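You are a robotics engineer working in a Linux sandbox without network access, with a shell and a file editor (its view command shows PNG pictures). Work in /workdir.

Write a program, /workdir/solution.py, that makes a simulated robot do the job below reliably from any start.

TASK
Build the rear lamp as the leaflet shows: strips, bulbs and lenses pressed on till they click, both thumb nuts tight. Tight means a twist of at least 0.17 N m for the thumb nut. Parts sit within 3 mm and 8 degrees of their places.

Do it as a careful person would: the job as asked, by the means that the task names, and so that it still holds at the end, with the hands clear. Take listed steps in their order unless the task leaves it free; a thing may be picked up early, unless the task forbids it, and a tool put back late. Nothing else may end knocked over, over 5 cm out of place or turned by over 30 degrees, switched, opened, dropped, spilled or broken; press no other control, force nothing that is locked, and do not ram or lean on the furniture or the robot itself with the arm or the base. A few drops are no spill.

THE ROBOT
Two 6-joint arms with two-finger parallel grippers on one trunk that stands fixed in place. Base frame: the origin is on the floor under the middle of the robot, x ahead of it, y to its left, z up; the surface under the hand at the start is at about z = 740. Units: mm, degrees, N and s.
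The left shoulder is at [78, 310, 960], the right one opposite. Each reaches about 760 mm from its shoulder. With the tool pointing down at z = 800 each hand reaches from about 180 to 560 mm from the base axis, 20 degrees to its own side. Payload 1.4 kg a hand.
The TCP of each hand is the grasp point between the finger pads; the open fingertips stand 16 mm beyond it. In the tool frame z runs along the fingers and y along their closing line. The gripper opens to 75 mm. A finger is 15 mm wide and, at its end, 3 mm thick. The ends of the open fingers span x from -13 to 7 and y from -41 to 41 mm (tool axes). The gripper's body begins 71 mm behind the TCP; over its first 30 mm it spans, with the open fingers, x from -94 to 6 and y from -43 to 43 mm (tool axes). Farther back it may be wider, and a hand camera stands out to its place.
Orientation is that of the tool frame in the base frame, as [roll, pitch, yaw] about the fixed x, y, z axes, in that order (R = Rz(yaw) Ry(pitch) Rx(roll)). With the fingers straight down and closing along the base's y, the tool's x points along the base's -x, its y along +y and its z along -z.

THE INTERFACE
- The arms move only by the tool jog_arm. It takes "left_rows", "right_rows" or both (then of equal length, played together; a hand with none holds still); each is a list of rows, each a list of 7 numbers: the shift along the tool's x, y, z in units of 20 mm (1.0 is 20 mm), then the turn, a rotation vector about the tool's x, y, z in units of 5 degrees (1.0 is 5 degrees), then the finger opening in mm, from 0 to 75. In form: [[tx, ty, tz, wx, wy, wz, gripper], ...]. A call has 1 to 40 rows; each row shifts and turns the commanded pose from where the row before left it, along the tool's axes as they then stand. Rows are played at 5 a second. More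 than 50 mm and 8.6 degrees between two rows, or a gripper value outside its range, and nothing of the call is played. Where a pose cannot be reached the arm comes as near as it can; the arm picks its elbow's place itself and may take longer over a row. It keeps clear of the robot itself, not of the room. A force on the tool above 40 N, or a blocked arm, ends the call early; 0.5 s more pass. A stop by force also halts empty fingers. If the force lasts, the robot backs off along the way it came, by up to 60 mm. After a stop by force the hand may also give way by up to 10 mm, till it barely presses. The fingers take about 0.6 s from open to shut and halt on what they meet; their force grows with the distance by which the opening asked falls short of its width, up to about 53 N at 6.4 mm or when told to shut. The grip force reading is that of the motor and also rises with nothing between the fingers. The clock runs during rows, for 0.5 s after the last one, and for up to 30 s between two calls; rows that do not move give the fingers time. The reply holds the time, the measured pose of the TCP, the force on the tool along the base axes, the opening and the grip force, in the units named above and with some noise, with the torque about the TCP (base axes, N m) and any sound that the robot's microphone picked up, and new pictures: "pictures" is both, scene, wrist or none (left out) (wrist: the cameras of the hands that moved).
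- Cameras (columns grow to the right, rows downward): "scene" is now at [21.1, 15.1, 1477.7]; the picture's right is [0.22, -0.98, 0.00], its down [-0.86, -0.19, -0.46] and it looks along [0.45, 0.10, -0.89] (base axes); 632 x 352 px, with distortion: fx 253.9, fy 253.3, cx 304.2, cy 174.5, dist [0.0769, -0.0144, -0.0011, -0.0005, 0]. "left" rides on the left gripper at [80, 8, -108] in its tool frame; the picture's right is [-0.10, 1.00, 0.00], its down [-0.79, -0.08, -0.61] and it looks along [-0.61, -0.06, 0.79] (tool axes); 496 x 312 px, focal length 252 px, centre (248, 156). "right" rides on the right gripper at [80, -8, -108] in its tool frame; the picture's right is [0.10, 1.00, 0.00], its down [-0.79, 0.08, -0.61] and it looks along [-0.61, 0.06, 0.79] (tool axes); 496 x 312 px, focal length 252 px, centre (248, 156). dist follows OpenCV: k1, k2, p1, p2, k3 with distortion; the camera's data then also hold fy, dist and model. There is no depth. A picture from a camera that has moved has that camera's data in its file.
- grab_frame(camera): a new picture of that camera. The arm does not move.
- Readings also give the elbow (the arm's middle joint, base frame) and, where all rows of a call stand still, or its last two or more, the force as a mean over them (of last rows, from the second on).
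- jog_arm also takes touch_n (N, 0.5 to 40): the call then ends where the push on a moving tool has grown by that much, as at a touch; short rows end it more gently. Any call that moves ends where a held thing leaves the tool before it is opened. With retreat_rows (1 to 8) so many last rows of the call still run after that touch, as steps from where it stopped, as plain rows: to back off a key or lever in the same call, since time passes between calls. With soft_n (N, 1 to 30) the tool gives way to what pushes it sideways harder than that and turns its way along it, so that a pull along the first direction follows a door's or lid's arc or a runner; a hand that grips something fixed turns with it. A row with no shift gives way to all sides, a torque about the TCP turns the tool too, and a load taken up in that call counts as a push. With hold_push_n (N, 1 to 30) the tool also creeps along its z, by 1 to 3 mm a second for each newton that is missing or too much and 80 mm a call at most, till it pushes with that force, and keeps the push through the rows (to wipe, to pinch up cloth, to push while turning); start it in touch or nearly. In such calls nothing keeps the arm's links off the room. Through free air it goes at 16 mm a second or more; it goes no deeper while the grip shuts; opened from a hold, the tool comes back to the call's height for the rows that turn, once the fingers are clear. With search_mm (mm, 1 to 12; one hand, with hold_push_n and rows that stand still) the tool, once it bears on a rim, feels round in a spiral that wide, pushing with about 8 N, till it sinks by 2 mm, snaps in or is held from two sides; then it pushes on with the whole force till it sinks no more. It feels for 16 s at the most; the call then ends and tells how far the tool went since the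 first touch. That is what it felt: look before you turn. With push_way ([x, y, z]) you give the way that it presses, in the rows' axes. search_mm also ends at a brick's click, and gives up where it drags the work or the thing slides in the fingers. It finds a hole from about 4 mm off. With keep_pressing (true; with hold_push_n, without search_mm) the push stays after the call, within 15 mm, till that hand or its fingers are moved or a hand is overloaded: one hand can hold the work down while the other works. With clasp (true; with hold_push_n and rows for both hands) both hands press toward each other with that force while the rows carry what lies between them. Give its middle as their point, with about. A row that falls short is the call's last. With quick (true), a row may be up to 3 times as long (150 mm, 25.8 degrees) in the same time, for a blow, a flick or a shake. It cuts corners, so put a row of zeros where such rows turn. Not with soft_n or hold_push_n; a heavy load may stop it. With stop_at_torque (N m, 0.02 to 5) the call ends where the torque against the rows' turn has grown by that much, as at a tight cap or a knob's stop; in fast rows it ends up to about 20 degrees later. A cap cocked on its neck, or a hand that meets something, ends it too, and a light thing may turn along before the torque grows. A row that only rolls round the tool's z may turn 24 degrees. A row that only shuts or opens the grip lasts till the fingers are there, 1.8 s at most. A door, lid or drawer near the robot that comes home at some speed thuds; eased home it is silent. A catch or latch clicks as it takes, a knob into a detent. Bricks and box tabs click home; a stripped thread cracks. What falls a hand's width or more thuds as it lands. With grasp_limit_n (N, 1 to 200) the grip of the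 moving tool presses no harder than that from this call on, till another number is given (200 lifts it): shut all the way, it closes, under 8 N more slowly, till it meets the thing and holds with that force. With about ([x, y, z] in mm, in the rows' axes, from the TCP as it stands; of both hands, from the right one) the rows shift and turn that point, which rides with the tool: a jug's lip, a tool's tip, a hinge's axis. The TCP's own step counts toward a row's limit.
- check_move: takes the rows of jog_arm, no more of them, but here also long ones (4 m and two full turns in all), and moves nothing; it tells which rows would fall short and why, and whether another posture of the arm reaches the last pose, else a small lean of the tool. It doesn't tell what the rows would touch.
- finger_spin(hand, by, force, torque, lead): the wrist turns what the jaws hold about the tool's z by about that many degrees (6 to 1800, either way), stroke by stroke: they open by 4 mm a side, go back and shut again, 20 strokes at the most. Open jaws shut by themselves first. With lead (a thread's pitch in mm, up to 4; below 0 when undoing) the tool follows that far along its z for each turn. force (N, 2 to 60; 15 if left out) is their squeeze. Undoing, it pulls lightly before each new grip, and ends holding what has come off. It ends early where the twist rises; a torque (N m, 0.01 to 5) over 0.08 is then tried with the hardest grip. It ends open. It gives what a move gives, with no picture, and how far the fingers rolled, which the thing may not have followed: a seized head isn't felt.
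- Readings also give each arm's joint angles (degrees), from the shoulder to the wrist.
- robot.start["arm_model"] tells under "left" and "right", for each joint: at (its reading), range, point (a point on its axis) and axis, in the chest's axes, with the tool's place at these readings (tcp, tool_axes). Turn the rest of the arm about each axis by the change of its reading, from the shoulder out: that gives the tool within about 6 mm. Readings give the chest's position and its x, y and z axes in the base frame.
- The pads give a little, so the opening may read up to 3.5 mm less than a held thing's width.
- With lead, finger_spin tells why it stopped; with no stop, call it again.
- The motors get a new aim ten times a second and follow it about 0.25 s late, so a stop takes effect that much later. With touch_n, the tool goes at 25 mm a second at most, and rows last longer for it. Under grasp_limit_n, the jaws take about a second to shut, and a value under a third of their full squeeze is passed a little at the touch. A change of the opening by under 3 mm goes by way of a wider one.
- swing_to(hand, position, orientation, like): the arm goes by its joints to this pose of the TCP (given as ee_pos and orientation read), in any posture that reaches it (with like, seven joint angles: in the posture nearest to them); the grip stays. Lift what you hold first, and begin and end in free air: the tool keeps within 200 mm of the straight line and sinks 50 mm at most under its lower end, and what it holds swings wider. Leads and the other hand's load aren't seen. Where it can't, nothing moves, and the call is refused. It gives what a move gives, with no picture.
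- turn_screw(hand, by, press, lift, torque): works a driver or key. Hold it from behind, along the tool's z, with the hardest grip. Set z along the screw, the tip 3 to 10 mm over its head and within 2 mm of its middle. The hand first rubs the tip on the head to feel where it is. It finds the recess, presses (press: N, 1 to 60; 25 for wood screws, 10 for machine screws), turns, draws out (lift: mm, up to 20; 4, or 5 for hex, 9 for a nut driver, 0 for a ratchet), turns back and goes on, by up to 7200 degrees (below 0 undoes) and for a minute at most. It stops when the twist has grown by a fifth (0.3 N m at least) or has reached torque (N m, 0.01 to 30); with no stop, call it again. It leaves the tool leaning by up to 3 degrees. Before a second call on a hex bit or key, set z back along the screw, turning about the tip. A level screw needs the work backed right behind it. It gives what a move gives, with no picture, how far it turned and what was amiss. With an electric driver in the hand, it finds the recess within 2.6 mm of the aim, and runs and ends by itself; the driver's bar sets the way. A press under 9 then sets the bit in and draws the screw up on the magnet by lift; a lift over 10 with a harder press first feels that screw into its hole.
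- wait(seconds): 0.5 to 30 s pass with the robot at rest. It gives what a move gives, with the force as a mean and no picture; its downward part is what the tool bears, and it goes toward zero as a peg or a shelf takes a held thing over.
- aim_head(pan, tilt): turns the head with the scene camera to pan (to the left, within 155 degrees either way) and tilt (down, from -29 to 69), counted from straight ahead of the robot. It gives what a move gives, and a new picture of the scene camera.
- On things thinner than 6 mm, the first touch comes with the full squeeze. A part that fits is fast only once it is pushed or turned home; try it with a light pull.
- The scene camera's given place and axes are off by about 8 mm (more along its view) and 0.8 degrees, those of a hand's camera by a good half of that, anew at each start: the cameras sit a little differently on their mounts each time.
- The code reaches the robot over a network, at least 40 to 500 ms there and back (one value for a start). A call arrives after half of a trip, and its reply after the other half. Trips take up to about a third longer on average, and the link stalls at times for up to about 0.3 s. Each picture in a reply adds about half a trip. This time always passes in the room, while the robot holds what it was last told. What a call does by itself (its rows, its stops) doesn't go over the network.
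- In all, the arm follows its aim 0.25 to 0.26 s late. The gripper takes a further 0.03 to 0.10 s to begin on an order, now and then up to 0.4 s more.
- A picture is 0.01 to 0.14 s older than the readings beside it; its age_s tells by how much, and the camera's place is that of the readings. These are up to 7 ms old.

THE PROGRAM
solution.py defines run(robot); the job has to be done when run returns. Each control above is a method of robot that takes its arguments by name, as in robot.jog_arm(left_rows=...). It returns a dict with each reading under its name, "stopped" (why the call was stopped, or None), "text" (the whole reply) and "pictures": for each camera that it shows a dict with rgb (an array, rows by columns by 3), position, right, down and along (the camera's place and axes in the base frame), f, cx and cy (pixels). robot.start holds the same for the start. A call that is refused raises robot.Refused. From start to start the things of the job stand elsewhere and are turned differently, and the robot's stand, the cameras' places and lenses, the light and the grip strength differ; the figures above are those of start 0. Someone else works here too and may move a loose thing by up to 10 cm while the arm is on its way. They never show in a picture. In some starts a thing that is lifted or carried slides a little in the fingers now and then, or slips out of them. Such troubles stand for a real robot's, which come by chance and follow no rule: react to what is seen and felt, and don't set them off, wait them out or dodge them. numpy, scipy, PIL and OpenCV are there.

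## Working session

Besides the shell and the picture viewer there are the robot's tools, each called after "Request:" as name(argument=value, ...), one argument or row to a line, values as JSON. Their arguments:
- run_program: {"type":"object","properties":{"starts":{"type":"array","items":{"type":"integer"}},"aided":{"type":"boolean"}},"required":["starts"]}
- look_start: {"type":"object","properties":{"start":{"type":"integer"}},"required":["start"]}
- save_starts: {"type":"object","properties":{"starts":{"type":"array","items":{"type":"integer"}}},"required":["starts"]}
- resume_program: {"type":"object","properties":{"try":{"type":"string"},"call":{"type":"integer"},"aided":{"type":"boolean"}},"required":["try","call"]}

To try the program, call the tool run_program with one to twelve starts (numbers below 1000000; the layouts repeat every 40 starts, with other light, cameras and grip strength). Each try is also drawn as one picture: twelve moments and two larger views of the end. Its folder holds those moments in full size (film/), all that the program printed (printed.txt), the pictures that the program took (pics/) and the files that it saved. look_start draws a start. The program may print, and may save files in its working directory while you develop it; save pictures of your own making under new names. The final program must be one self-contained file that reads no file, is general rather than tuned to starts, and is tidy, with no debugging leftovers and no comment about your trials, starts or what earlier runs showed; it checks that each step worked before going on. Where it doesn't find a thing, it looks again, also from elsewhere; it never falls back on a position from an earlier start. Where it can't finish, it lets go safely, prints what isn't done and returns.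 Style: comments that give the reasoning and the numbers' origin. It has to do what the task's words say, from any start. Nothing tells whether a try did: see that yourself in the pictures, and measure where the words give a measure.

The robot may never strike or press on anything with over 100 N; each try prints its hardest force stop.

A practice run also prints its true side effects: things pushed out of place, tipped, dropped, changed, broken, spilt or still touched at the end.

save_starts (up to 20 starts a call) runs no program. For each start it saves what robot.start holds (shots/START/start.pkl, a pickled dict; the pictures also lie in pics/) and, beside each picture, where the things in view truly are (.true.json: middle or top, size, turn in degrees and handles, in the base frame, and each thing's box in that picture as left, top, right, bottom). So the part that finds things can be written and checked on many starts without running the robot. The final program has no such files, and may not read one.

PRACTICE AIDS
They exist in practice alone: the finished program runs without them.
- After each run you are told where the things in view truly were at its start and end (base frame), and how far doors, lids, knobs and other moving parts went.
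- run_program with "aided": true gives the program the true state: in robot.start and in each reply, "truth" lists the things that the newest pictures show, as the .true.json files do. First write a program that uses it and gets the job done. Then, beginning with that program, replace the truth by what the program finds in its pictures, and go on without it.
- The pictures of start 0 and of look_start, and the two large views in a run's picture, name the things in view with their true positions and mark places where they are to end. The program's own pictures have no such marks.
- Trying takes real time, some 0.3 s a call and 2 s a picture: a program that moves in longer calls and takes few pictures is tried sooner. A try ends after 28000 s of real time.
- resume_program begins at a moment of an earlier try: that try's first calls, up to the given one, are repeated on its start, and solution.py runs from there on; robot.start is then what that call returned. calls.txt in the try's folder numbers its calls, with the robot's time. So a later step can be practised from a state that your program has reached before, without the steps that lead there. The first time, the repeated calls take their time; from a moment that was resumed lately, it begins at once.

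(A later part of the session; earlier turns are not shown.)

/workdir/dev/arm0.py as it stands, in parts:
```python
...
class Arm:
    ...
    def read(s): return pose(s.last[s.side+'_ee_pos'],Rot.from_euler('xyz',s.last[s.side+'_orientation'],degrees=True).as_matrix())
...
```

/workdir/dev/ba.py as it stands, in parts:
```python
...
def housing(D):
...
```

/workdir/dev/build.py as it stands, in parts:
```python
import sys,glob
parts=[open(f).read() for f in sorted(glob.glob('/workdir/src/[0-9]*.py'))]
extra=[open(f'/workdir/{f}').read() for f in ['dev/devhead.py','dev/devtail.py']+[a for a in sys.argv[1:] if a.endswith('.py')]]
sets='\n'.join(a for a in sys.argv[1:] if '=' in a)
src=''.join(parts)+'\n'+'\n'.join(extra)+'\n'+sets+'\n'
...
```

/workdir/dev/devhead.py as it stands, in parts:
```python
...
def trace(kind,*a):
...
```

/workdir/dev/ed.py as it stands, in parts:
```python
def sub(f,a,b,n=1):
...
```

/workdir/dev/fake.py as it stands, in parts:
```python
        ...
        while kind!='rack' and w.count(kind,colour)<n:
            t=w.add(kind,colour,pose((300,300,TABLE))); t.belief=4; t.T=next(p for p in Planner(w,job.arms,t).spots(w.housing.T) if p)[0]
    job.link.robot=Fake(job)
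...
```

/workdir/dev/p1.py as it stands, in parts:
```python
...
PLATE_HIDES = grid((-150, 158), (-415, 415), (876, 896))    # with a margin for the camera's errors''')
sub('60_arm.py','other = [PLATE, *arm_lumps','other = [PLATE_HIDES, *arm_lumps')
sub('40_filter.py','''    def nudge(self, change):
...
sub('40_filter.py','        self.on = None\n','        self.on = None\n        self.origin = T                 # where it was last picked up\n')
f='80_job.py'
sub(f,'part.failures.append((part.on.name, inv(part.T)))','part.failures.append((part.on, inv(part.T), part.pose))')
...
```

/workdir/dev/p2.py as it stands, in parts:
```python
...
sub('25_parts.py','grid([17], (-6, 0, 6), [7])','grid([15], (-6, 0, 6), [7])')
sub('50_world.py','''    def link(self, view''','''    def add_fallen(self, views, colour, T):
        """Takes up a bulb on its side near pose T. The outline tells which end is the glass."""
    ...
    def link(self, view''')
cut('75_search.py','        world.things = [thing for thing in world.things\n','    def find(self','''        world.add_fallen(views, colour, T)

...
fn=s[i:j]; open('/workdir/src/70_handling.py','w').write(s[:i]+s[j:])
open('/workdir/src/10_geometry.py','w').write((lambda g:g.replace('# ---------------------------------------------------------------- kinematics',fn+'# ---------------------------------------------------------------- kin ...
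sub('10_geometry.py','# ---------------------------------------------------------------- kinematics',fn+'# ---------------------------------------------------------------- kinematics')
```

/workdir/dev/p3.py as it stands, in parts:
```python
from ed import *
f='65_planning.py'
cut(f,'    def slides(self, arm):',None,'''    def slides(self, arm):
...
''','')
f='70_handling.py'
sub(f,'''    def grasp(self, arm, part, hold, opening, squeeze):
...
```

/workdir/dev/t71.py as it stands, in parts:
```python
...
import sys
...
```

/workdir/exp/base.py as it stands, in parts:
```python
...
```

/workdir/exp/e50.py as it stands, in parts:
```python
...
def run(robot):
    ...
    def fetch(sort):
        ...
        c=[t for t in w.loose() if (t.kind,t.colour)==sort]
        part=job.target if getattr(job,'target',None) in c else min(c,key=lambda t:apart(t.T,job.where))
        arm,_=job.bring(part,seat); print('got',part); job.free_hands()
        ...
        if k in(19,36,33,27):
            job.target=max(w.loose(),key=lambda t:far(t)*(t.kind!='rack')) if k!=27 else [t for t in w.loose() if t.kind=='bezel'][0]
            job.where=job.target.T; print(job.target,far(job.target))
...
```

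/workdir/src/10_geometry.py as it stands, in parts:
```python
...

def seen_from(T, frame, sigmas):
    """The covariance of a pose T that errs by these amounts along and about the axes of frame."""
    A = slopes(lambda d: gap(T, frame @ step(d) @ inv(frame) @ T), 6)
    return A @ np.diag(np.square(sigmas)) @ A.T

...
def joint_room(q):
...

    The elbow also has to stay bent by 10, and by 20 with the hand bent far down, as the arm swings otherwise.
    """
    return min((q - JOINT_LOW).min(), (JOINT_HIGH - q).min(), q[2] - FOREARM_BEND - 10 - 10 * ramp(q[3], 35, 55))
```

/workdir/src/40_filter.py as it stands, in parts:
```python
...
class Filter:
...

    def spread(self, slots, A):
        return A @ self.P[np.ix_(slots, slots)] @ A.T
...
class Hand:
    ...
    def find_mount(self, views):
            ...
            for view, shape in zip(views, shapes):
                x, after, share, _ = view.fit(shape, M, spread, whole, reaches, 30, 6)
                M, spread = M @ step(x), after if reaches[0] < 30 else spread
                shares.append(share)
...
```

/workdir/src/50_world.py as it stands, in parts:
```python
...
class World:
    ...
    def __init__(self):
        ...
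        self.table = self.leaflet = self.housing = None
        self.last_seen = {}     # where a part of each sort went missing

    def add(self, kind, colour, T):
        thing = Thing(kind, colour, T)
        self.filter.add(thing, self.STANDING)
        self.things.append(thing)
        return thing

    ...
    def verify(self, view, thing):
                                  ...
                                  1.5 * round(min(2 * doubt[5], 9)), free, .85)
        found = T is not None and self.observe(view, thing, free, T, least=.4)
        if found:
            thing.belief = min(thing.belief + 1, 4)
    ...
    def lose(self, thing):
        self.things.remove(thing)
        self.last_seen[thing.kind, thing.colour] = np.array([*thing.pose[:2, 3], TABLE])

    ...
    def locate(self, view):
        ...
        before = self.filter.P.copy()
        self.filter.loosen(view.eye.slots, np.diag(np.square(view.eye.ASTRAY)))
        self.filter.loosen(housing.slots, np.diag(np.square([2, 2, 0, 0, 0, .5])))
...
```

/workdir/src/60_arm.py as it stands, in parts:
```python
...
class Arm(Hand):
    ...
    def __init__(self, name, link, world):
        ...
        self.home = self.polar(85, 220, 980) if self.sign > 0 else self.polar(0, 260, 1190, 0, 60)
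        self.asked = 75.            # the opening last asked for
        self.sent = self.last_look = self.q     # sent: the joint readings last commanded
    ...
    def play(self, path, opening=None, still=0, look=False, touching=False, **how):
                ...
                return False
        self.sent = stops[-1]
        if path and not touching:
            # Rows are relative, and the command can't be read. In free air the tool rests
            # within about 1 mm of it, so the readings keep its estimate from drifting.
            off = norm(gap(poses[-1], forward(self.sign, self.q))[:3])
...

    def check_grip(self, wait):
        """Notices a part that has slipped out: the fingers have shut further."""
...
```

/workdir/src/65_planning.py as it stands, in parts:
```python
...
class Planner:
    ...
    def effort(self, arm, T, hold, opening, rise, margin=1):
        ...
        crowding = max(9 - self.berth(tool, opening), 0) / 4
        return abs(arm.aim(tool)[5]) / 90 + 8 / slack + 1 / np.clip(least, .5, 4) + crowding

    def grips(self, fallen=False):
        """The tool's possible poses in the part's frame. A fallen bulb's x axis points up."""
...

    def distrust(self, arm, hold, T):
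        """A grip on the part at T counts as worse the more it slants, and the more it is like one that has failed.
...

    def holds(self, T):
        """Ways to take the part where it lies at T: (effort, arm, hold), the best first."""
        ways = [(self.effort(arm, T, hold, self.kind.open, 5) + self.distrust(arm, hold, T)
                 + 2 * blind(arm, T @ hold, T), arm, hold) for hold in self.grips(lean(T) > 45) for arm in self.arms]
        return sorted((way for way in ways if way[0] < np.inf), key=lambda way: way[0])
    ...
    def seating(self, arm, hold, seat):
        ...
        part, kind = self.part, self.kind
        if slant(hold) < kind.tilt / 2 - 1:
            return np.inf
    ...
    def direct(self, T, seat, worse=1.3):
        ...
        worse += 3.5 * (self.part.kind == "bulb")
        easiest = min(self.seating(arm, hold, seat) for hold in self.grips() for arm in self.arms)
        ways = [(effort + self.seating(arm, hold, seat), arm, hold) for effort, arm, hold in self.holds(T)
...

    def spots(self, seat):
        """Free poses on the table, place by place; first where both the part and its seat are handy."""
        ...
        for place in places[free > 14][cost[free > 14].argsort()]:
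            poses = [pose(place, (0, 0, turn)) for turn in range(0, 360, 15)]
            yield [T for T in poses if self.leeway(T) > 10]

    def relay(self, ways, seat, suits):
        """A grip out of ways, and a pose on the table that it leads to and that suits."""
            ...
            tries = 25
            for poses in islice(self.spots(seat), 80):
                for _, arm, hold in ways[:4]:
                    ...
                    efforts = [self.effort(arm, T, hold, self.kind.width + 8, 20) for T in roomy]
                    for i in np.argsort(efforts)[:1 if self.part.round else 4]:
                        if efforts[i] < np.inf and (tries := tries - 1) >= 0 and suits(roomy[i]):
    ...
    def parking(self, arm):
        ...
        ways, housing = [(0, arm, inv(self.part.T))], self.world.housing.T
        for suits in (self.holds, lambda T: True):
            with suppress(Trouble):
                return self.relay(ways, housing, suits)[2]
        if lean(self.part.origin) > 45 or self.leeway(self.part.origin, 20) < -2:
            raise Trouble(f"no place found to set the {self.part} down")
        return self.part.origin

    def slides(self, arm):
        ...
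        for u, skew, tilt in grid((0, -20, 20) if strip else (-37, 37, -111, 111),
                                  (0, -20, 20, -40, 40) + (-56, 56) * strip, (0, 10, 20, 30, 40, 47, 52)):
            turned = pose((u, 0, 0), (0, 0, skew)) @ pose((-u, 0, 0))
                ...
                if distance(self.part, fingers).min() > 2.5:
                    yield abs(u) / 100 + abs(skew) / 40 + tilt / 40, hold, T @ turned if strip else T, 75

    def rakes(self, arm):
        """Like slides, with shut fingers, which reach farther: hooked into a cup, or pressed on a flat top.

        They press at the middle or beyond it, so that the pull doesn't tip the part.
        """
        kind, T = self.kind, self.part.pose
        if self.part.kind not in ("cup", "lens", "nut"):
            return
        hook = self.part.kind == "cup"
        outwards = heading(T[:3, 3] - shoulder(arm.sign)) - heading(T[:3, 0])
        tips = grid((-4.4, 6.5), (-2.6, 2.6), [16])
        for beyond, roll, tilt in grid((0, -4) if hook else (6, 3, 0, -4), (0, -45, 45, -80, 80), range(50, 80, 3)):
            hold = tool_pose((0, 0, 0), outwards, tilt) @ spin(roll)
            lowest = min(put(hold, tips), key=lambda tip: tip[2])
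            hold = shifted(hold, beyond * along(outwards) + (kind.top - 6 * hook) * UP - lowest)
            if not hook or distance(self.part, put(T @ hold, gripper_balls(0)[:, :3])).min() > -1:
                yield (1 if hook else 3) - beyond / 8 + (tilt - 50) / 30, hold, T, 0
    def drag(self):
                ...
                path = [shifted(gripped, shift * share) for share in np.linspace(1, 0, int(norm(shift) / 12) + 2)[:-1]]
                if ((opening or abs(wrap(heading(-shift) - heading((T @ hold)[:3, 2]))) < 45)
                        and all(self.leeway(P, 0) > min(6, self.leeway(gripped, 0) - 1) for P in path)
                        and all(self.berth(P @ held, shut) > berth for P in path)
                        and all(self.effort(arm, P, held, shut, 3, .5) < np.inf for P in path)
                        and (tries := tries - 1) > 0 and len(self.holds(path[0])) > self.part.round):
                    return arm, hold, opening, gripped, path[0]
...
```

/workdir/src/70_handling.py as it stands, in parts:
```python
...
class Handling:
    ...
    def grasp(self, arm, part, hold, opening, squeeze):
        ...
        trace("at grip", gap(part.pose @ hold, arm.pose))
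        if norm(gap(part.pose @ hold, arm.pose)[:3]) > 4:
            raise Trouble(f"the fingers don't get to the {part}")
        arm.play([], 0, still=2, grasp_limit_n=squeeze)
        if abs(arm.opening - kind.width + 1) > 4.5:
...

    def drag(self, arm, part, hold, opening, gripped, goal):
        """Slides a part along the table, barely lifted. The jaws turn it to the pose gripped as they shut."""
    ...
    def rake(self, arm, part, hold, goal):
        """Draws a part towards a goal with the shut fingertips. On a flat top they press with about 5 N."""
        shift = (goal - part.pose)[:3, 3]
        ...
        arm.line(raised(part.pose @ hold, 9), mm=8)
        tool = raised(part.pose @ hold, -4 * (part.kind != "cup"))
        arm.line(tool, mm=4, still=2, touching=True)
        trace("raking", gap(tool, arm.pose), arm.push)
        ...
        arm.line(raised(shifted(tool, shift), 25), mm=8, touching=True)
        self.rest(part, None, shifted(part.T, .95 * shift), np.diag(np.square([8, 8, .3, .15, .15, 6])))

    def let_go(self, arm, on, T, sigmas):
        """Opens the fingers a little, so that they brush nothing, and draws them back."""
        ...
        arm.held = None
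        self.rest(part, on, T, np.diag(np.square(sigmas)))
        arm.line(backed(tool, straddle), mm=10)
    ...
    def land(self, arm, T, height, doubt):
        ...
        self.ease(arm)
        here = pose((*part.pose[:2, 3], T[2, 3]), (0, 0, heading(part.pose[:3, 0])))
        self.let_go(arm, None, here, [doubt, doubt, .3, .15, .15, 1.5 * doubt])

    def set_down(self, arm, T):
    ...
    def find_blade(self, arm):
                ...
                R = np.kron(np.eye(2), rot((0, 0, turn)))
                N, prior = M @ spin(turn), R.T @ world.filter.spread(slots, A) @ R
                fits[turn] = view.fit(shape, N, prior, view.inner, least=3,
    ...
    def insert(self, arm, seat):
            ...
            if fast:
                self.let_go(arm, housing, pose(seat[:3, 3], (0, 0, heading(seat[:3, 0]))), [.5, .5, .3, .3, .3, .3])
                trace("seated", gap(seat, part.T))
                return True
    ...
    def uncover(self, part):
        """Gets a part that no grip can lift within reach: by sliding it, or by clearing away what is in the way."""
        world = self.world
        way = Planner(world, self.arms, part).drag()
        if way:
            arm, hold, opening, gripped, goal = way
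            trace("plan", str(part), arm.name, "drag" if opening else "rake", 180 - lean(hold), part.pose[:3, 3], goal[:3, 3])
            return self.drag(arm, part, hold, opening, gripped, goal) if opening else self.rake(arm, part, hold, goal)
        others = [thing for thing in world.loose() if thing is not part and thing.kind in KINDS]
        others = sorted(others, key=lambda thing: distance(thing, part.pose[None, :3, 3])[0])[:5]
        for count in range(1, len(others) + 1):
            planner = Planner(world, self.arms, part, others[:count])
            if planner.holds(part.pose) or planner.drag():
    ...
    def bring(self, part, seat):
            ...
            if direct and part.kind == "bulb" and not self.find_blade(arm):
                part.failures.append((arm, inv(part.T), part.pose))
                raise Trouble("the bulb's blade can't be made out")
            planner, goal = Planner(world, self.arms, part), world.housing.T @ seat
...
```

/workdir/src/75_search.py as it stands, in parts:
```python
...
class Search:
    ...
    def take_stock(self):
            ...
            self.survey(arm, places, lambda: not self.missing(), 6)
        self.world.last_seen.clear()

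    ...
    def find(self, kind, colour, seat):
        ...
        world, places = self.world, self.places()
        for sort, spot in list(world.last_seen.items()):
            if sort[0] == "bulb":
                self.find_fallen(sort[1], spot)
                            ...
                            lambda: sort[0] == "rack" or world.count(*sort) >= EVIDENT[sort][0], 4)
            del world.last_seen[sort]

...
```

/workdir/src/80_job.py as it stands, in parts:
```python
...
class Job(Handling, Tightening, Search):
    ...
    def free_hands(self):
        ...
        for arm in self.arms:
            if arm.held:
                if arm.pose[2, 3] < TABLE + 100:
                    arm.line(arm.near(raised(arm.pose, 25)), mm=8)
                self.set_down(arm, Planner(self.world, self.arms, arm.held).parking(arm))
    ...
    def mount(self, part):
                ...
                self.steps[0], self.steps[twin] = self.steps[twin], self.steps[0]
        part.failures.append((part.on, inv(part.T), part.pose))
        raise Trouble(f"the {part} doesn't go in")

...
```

View /workdir/v/a.png

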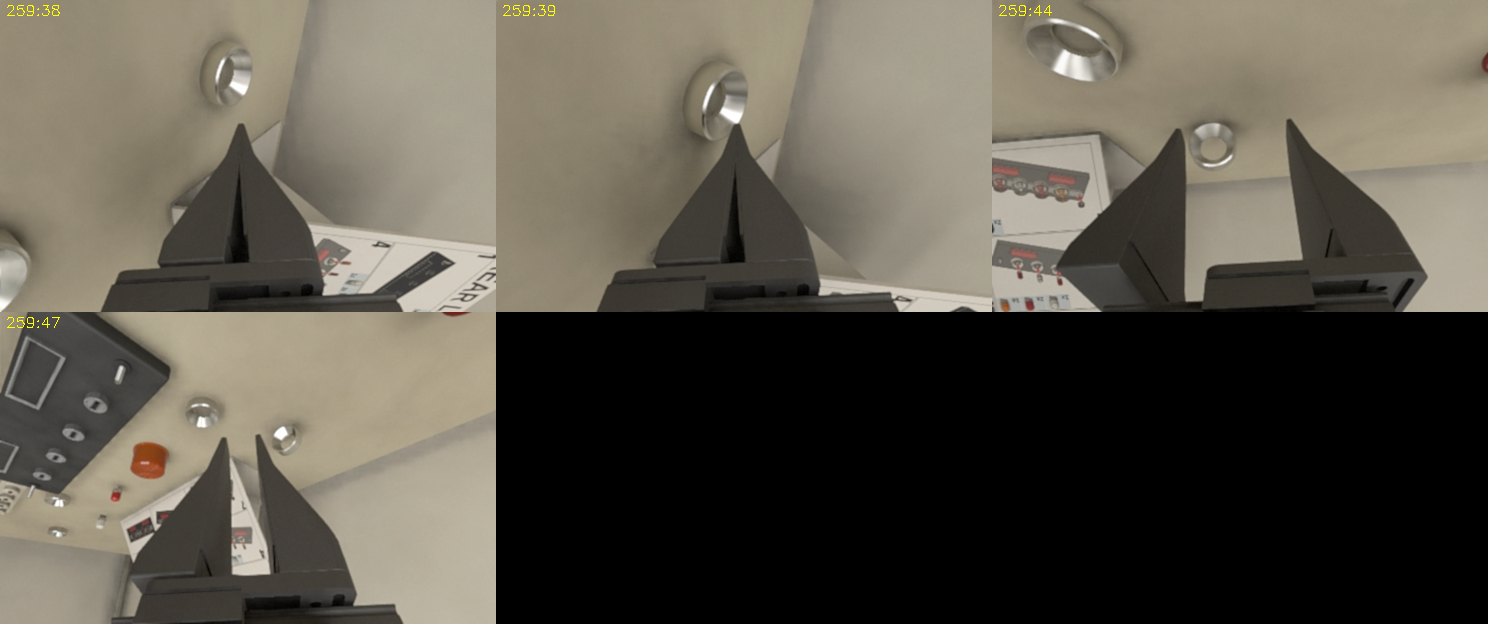

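```bash
cd /workdir/dev; cat > t87.py <<'E'
from off import *
d=rundir(44,250); R=replies(d); job=job_at(d,44); w=job.world
b=w.add('bulb','white',pose((315.4,68.2,740),(0,0,-178))@ON_SIDE); pl=Planner(w,job.arms,b)
for h in pl.grips(True):
    T=b.pose@h
    for a in job.arms:
        if a.slack(T)>0:
            B=a.balls(a.aim(T),31,True); r=pl.rooms[a]; D=depth(B[:,:3],r.frames,r.solids)-B[:,3]; i,j=np.unravel_index(D.argmin(),D.shape)
            print(a.name,round(slant(h)),round(slant(T)),round(facing(T)),'slack',a.slack(T).round(),'g',guard_room(a.sign,a.aim(T)).round(1),'cl',r.clearance(a.aim(T),31,True).round(1),D.min().round(1),r.frames[i][:3,3].round(),j)
E
python t87.py; python t71.py 44:245:36,37 44:250:47,50,51
```

```text
left -40 50 2 slack 32.0 g -2.4 cl -2.4 2.2 [530. 204. 740.] 61
right -40 50 2 slack 44.0 g 0.1 cl 0.1 2.2 [530. 204. 740.] 61
left -44 46 2 slack 34.0 g -0.8 cl -0.8 2.2 [530. 204. 740.] 61
right -44 46 2 slack 48.0 g -1.5 cl -1.5 2.2 [530. 204. 740.] 61
left -48 42 2 slack 36.0 g -5.8 cl -5.8 2.2 [530. 204. 740.] 61
right -48 42 2 slack 51.0 g -5.9 cl -5.9 2.2 [530. 204. 740.] 61
left -52 38 2 slack 38.0 g -8.3 cl -8.3 2.3 [530. 204. 740.] 61
right -52 38 2 slack 55.0 g -7.0 cl -7.0 2.3 [530. 204. 740.] 61
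left -56 34 2 slack 41.0 g -6.3 cl -6.3 2.4 [530. 204. 740.] 61
right -56 34 2 slack 59.0 g -4.5 cl -4.5 2.4 [530. 204. 740.] 61
left -60 30 2 slack 43.0 g -3.3 cl -3.3 2.6 [530. 204. 740.] 61
right -60 30 2 slack 63.0 g -1.6 cl -1.6 2.6 [530. 204. 740.] 61
```

View /workdir/v/a.png

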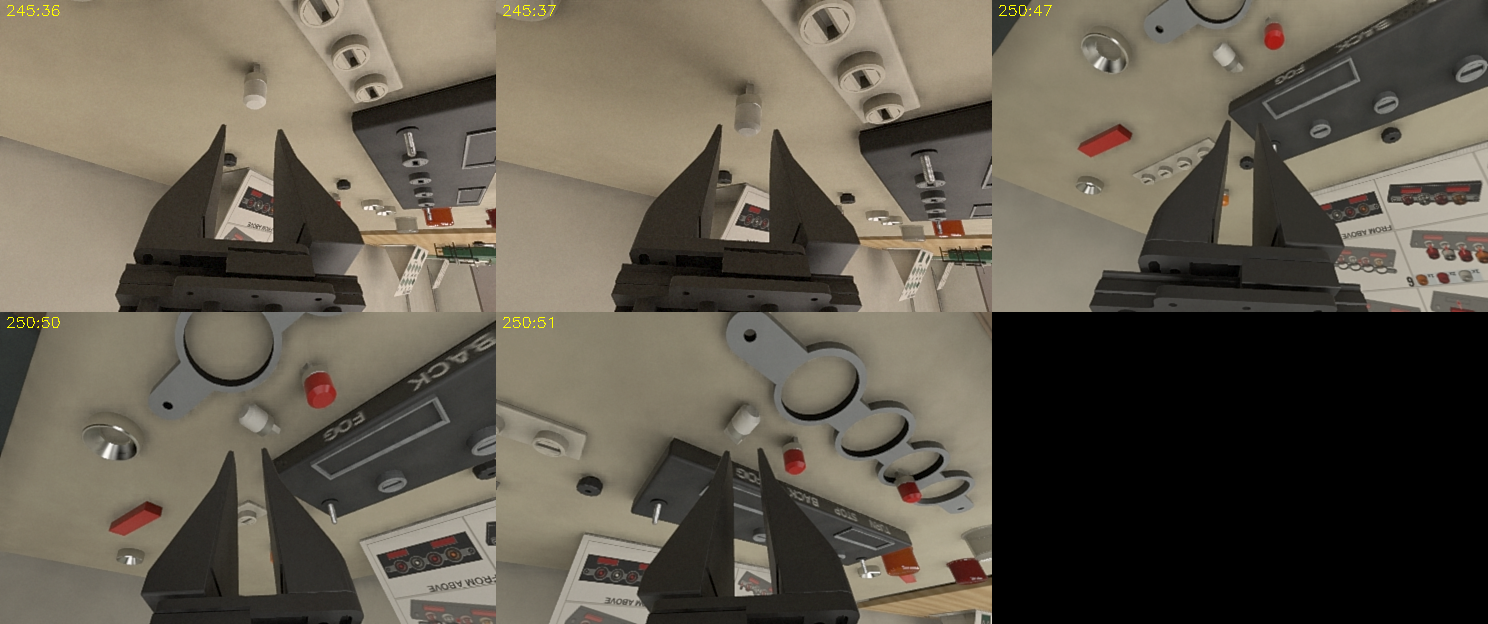

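```bash
cd /workdir/dev; cat > p4.py <<'E'
from ed import *
sub('10_geometry.py','and by 20 with the hand bent far down','and by 25 with the hand bent far down')
sub('10_geometry.py','10 - 10 * ramp(q[3], 35, 55))','10 - 15 * ramp(q[3], 35, 60))')
f='50_world.py'
sub(f,'''        found = T is not None and self.observe(view, thing, free, T, least=.4)
''','''        # The hand's shadow may spoil the colours; then a good outline will do, for a thing seen before.
        found = (T is not None or thing.belief >= 2) and self.observe(view, thing, free, T, .75 if T is None else .4)
''')
sub(f,'self.last_seen = {}     # where a part of each sort went missing','self.lost = {}      # the part of each sort that last went missing')
sub(f,'self.last_seen[thing.kind, thing.colour] = np.array([*thing.pose[:2, 3], TABLE])','''thing.on, thing.T = None, thing.pose
        self.lost[thing.kind, thing.colour] = thing''')
sub(f,'''        thing = Thing(kind, colour, T)
        self.filter.add''','''        thing = Thing(kind, colour, T)
        if (kind, colour) in self.lost:
            thing.failures = self.lost[kind, colour].failures
        self.filter.add''')
f='75_search.py'
sub(f,'self.world.last_seen.clear()','self.world.lost.clear()')
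sub(f,'''        for sort, spot in list(world.last_seen.items()):
''','''        for sort, thing in list(world.lost.items()):
            spot = np.array([*thing.T[:2, 3], TABLE])
''')
sub(f,'del world.last_seen[sort]','del world.lost[sort]')
f='65_planning.py'
sub(f,'''        return abs(arm.aim(tool)[5]) / 90 + 8 / slack''','''        crowding += max(8 - guard_room(arm.sign, arm.aim(tool)), 0) / 3
        return abs(arm.aim(tool)[5]) / 90 + 8 / slack''')
cut(f,'    def grips(self','    def distrust(','''    def tilts(self, T):
        """The slants to take the part with. Near the robot, a hand that leans back keeps clear of its plate."""
        return (0, 10, 20, 30, 40, 47) + (-10, -20, -30) * int(T[0, 3] < 260)

    def grips(self, T):
        """The tool's possible poses in the frame of the part at T. A fallen bulb's x axis points up."""
        kind = self.kind
        if lean(T) > 45:
            return self.fallen_grips(range(40, 61, 4))
        turns = {"strip": (0, 180), "bezel": np.r_[-45:46:15, 135:226:15]}.get(self.part.kind, range(0, 360, 15))
        return [kind.hold(point, turn, tilt) for tilt in self.tilts(T) for point in kind.points for turn in turns]

    def fallen_grips(self, tilts):
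        return [self.kind.hold((2.5, 0, 25), turn, way * tilt) for turn, way in ((180, 1), (0, -1)) for tilt in tilts]

''')
sub(f,'''    def holds(self, T):
        """Ways to take the part where it lies at T: (effort, arm, hold), the best first."""
        ways = [(self.effort(arm, T, hold, self.kind.open, 5) + self.distrust(arm, hold, T)
                 + 2 * blind(arm, T @ hold, T), arm, hold) for hold in self.grips(lean(T) > 45) for arm in self.arms]''','''    def holds(self, T, grips=None):
        """Ways to take the part where it lies at T: (effort, arm, hold), the best first."""
        ways = [(self.effort(arm, T, hold, self.kind.open, 5) + self.distrust(arm, hold, T)
                 + 2 * blind(arm, T @ hold, T), arm, hold) for hold in grips or self.grips(T) for arm in self.arms]''')
sub(f,'for hold in self.grips() for arm in self.arms)','for hold in self.grips(seat) for arm in self.arms)')
sub(f,'if slant(hold) < kind.tilt / 2 - 1:','if kind.tilt and slant(hold) < kind.tilt / 2:')
sub(f,'(0, 10, 20, 30, 40, 47, 52)):','(*self.tilts(T), 52)):')
sub(f,'abs(skew) / 40 + tilt / 40','abs(skew) / 40 + abs(tilt) / 40')
sub(f,'def spots(self, seat):','def spots(self, seat, lying):')
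sub(f,'poses = [pose(place, (0, 0, turn)) for turn in range(0, 360, 15)]','poses = [pose(place, (0, 0, turn)) @ (ON_SIDE if lying else np.eye(4)) for turn in range(0, 360, 15)]')
sub(f,'def relay(self, ways, seat, suits):','def relay(self, ways, seat, suits, lying=False):')
sub(f,'self.spots(seat), 80','self.spots(seat, lying), 80')
sub(f,'[:1 if self.part.round else 4]','[:1 if self.part.round and not lying else 4]')
sub(f,'''        for suits in (self.holds, lambda T: True):
            with suppress(Trouble):
                return self.relay(ways, housing, suits)[2]
        if lean(self.part.origin) > 45 or self.leeway(self.part.origin, 20) < -2:
            raise Trouble(f"no place found to set the {self.part} down")
        return self.part.origin
''','''        for suits in (self.holds, lambda T: True):
            with suppress(Trouble):
                return self.relay(ways, housing, suits)[2]
        return self.part.origin
''')
cut(f,'    def rakes(self','    def drag(','''    def rakes(self, arm):
        """Like slides, with shut fingers, which reach farther: pressed on the part's top.

        They press at its middle or beyond, so that the pull doesn't tip it; on a cup, that is its far rim.
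        """
        kind, T = self.kind, self.part.pose
        outwards = heading(T[:3, 3] - shoulder(arm.sign)) - heading(T[:3, 0])
        tips = grid((-4.4, 6.5), (-2.6, 2.6), [16])
        spots = {"cup": (28, 25), "lens": (15, 8, 3, -2), "nut": (8, 4)}.get(self.part.kind, ())
        for (rank, beyond), roll, tilt in product(enumerate(spots), (0, -45, 45, -80, 80), range(50, 80, 3)):
            hold = tool_pose((0, 0, 0), outwards, tilt) @ spin(roll)
            lowest = min(put(hold, tips), key=lambda tip: tip[2])
            hold = shifted(hold, beyond * along(outwards) + (kind.top - max(beyond - 22, 0) / 3) * UP - lowest)
            yield 2 + rank / 3 + (tilt - 50) / 30, hold, T, 0

''')
sub(f,'''                if ((opening or abs(wrap(heading(-shift) - heading((T @ hold)[:3, 2]))) < 45)
''','''                if ((opening or 20 < norm(shift) < 70 and shift @ (T @ hold)[:3, 2] < -.8 * norm(shift))
''')
sub(f,'(tries := tries - 1) > 0 and len(self.holds(path[0])) > self.part.round):','(not opening or (tries := tries - 1) > 0 and len(self.holds(path[0])) > self.part.round)):')
f='70_handling.py'
sub(f,'''        tool = raised(part.pose @ hold, -4 * (part.kind != "cup"))
''','''        tool = raised(part.pose @ hold, -4)
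''')
sub(f,'''"""Draws a part towards a goal with the shut fingertips. On a flat top they press with about 5 N."""''','''"""Draws a part towards a goal with the shut fingertips, which press on it with about 5 N."""''')
sub(f,'''        self.rest(part, None, shifted(part.T, .95 * shift), np.diag(np.square([8, 8, .3, .15, .15, 6])))
''','''        # It may have stayed behind.
        self.rest(part, None, shifted(part.T, .55 * shift), np.diag(np.square([15, 15, .3, .15, .15, 6])))
        part.failures.pop()
        for T in self.vantages(arm, part.T[:3, 3], facing(tool))[:1]:
            arm.travel(T, look=True)
            self.world.scan(arm.view())
        if part not in self.world.things:
            raise Trouble(f"the {part} hasn't followed the fingers")
''')
sub(f,'''        if norm(gap(part.pose @ hold, arm.pose)[:3]) > 4:
''','''        if norm(gap(part.pose @ hold, arm.pose)[:3]) > 4:
            part.failures += part.failures[-1:] * 2 * ("out of reach" in self.link.reply["text"])
''')
sub(f,'''        here = pose((*part.pose[:2, 3], T[2, 3]), (0, 0, heading(part.pose[:3, 0])))
        self.let_go(arm, None, here, [doubt, doubt, .3, .15, .15, 1.5 * doubt])
''','''        turn = (T[:3, :3] @ gap(T, part.pose)[3:])[2]
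        level = pose((*part.pose[:2, 3], T[2, 3]), (0, 0, turn))
        here = level @ pose(turn=T[:3, :3])
        self.let_go(arm, None, here, seen_from(here, level, [doubt, doubt, .3, .15, .15, 1.5 * doubt]))
''')
sub(f,'def let_go(self, arm, on, T, sigmas):','def let_go(self, arm, on, T, covariance):')
sub(f,'self.rest(part, on, T, np.diag(np.square(sigmas)))','self.rest(part, on, T, covariance)')
sub(f,'''                self.let_go(arm, housing, pose(seat[:3, 3], (0, 0, heading(seat[:3, 0]))), [.5, .5, .3, .3, .3, .3])
''','''                self.let_go(arm, housing, pose(seat[:3, 3], (0, 0, heading(seat[:3, 0]))), spread(.5, .5, .3, .3, .3, .3))
''')
sub(f,'''                part.failures.append((arm, inv(part.T), part.pose))
''','')
sub(f,'''        world = self.world
        way = Planner(world, self.arms, part).drag()
''','''        world = self.world
        planner = Planner(world, self.arms, part)
        ways = part.fallen and planner.holds(part.pose, planner.fallen_grips(range(70, 111, 10)))
        if ways:
            arm, hold, T = planner.relay(ways, world.housing.T, planner.holds, lying=True)
            trace("plan", str(part), arm.name, "lay", slant(hold), part.pose[:3, 3], T[:3, 3])
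            self.pick(arm, part, hold)
            return self.set_down(arm, T)
        way = planner.drag()
''')
f='80_job.py'
sub(f,'''        part.failures.append((part.on, inv(part.T), part.pose))
''','')
sub(f,'''            if arm.held:
                if arm.pose''','''            if arm.held:
                arm.held.failures.append((arm, inv(arm.held.T), arm.held.pose))
                if arm.pose''')
f='60_arm.py'
sub(f,'''        self.sent = stops[-1]
''','''        self.sent = stops[-1]
        if joint_room(self.q) < -11 < joint_room(self.sent) - 8 and not self.recoiling:
            self.recoil()
''')
sub(f,'    def check_grip(','''    def recoil(self):
        """Near full stretch the elbow may flap straight, and the hand swing. That ends once the hand is drawn in."""
        self.recoiling, T = True, raised(self.true(self.sent), 12)
        try:
            self.play([self.aim(T), self.aim(shifted(T, 30 * (UP + along(heading(shoulder(self.sign) - T[:3, 3])))))], still=3)
        finally:
            self.recoiling = False
        raise Trouble(f"the {self.name} arm swings")

    def check_grip(''')
sub(f,'        self.asked = 75. ','        self.recoiling = False\n        self.asked = 75. ')
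sub('10_geometry.py','def seen_from(','''def spread(*sigmas):
    """The covariance of errors that have nothing to do with each other."""
    return np.diag(np.square(sigmas))


def seen_from(''')
import re,glob
for g in glob.glob('/workdir/src/*.py'):
    s=open(g).read(); s=re.sub(r'np\.diag\(np\.square\(\[([^\]]*)\]\)\)',r'spread(\1)',s)
    s=s.replace('np.diag(np.square(view.eye.ASTRAY))','spread(*view.eye.ASTRAY)').replace('A @ np.diag(np.square(sigmas)) @','A @ spread(*sigmas) @')
    s=s.replace('filter.spread(','filter.doubt(').replace('def spread(self, slots','def doubt(self, slots')
    s=s.replace('spread, shares = spread(','prior, shares = spread(').replace('view.fit(shape, M, spread, whole','view.fit(shape, M, prior, whole').replace('M, spread = M @ step(x), after if reaches[0] < 30 else spread','M, prior = M @ step(x), after if reaches[0] < 30 else prior')
    open(g,'w').write(s)
E
python p4.py; cd ..; grep -n "spread" src/* | cut -c1-150; grep -n "last_seen" src/*; sed -i 's/\.spots(w.housing.T)/.spots(w.housing.T,False)/' dev/fake.py; python dev/build.py exp/base.py; cd dev; (OMP_NUM_THREADS=1 python t48.py 0 19 33 36 1 17 &  OMP_NUM_THREADS=1 python fake.py 0 27 3 & OMP_NUM_THREADS=1 python fake.py 0 17 8; wait)
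```

```text
src/10_geometry.py:98:def spread(*sigmas):
src/10_geometry.py:106:    return A @ spread(*sigmas) @ A.T
src/40_filter.py:143:            prior, shares = spread(4.5, 4.5, 4.5, .4, .4, .4), []
src/50_world.py:167:        prior = self.filter.doubt(slots, A) + spread(.1, .1, .1, .05, .05, .05)
src/50_world.py:188:        M, prior = inv(view.eye.camera(view)) @ T, spread(3, 3, 2, .3, .3, 2)
src/50_world.py:283:        self.filter.loosen(view.eye.slots, spread(*view.eye.ASTRAY))
src/50_world.py:284:        self.filter.loosen(housing.slots, spread(2, 2, 0, 0, 0, .5))
src/50_world.py:291:        M, prior = self.link(view, housing)[0], spread(4, 4, 2, .3, .3, 2)
src/50_world.py:300:        self.filter.loosen(housing.slots, spread(4, 4, 0, 0, 0, 2))
src/70_handling.py:36:                          moved=None if part.on else spread(4, 4, 1, 1, 1, 4))
src/70_handling.py:127:        self.rest(part, None, shifted(part.T, .55 * shift), spread(15, 15, .3, .15, .15, 6))
src/70_handling.py:302:            self.world.filter.loosen(housing.slots, spread(.4, .4, 0, 0, 0, .12))
src/70_handling.py:304:                self.let_go(arm, housing, pose(seat[:3, 3], (0, 0, heading(seat[:3, 0]))), spread(.5, .5, .3, .3, .3, .3))
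src/72_nuts.py:46:        self.world.filter.loosen(housing.slots, spread(2, 3, 0, 0, 0, 1))
src/72_nuts.py:47:        self.rest(nut, housing, seat, spread(.5, .5, 2, .3, .3, 1))
built 2683
19 {cup 721 o0 roll78 far60 t68 nip[18. 21. 17.]} 2s
33 {nut 710 o36.5 roll0 far60 t56 nip[-1.  0. 10.]} 2s
36 {lens 743 o0 roll78 far60 t68 nip[-5.  6. 44.]} 3s
17 [] 465 strip right drag 30; cup left relay 30; cup right relay -0; 4 111s
27 [] 437 bezel left relay -10; 4 120s
8 [] 457 cup right relay 20; red lens left relay 40; 4 74s
3 [] 454 cup right relay -0; red lens left relay 40; 4 73s
```

```bash
cd /workdir; sed -i "s/job.target=max(w.loose(),key=lambda t:far(t)\*(t.kind!='rack')) if/job.target=max(w.loose(),key=lambda t:far(t)*(t.kind!='rack')) if/; s/part=job.target if getattr(job,'target',None) in c else min(c,key=lambda t:apart(t.T,job.where))/part=min(c,key=lambda t:apart(t.T,job.where))/" exp/e50.py; python dev/build.py exp/base.py exp/e50.py
```

```text
built 2718
```

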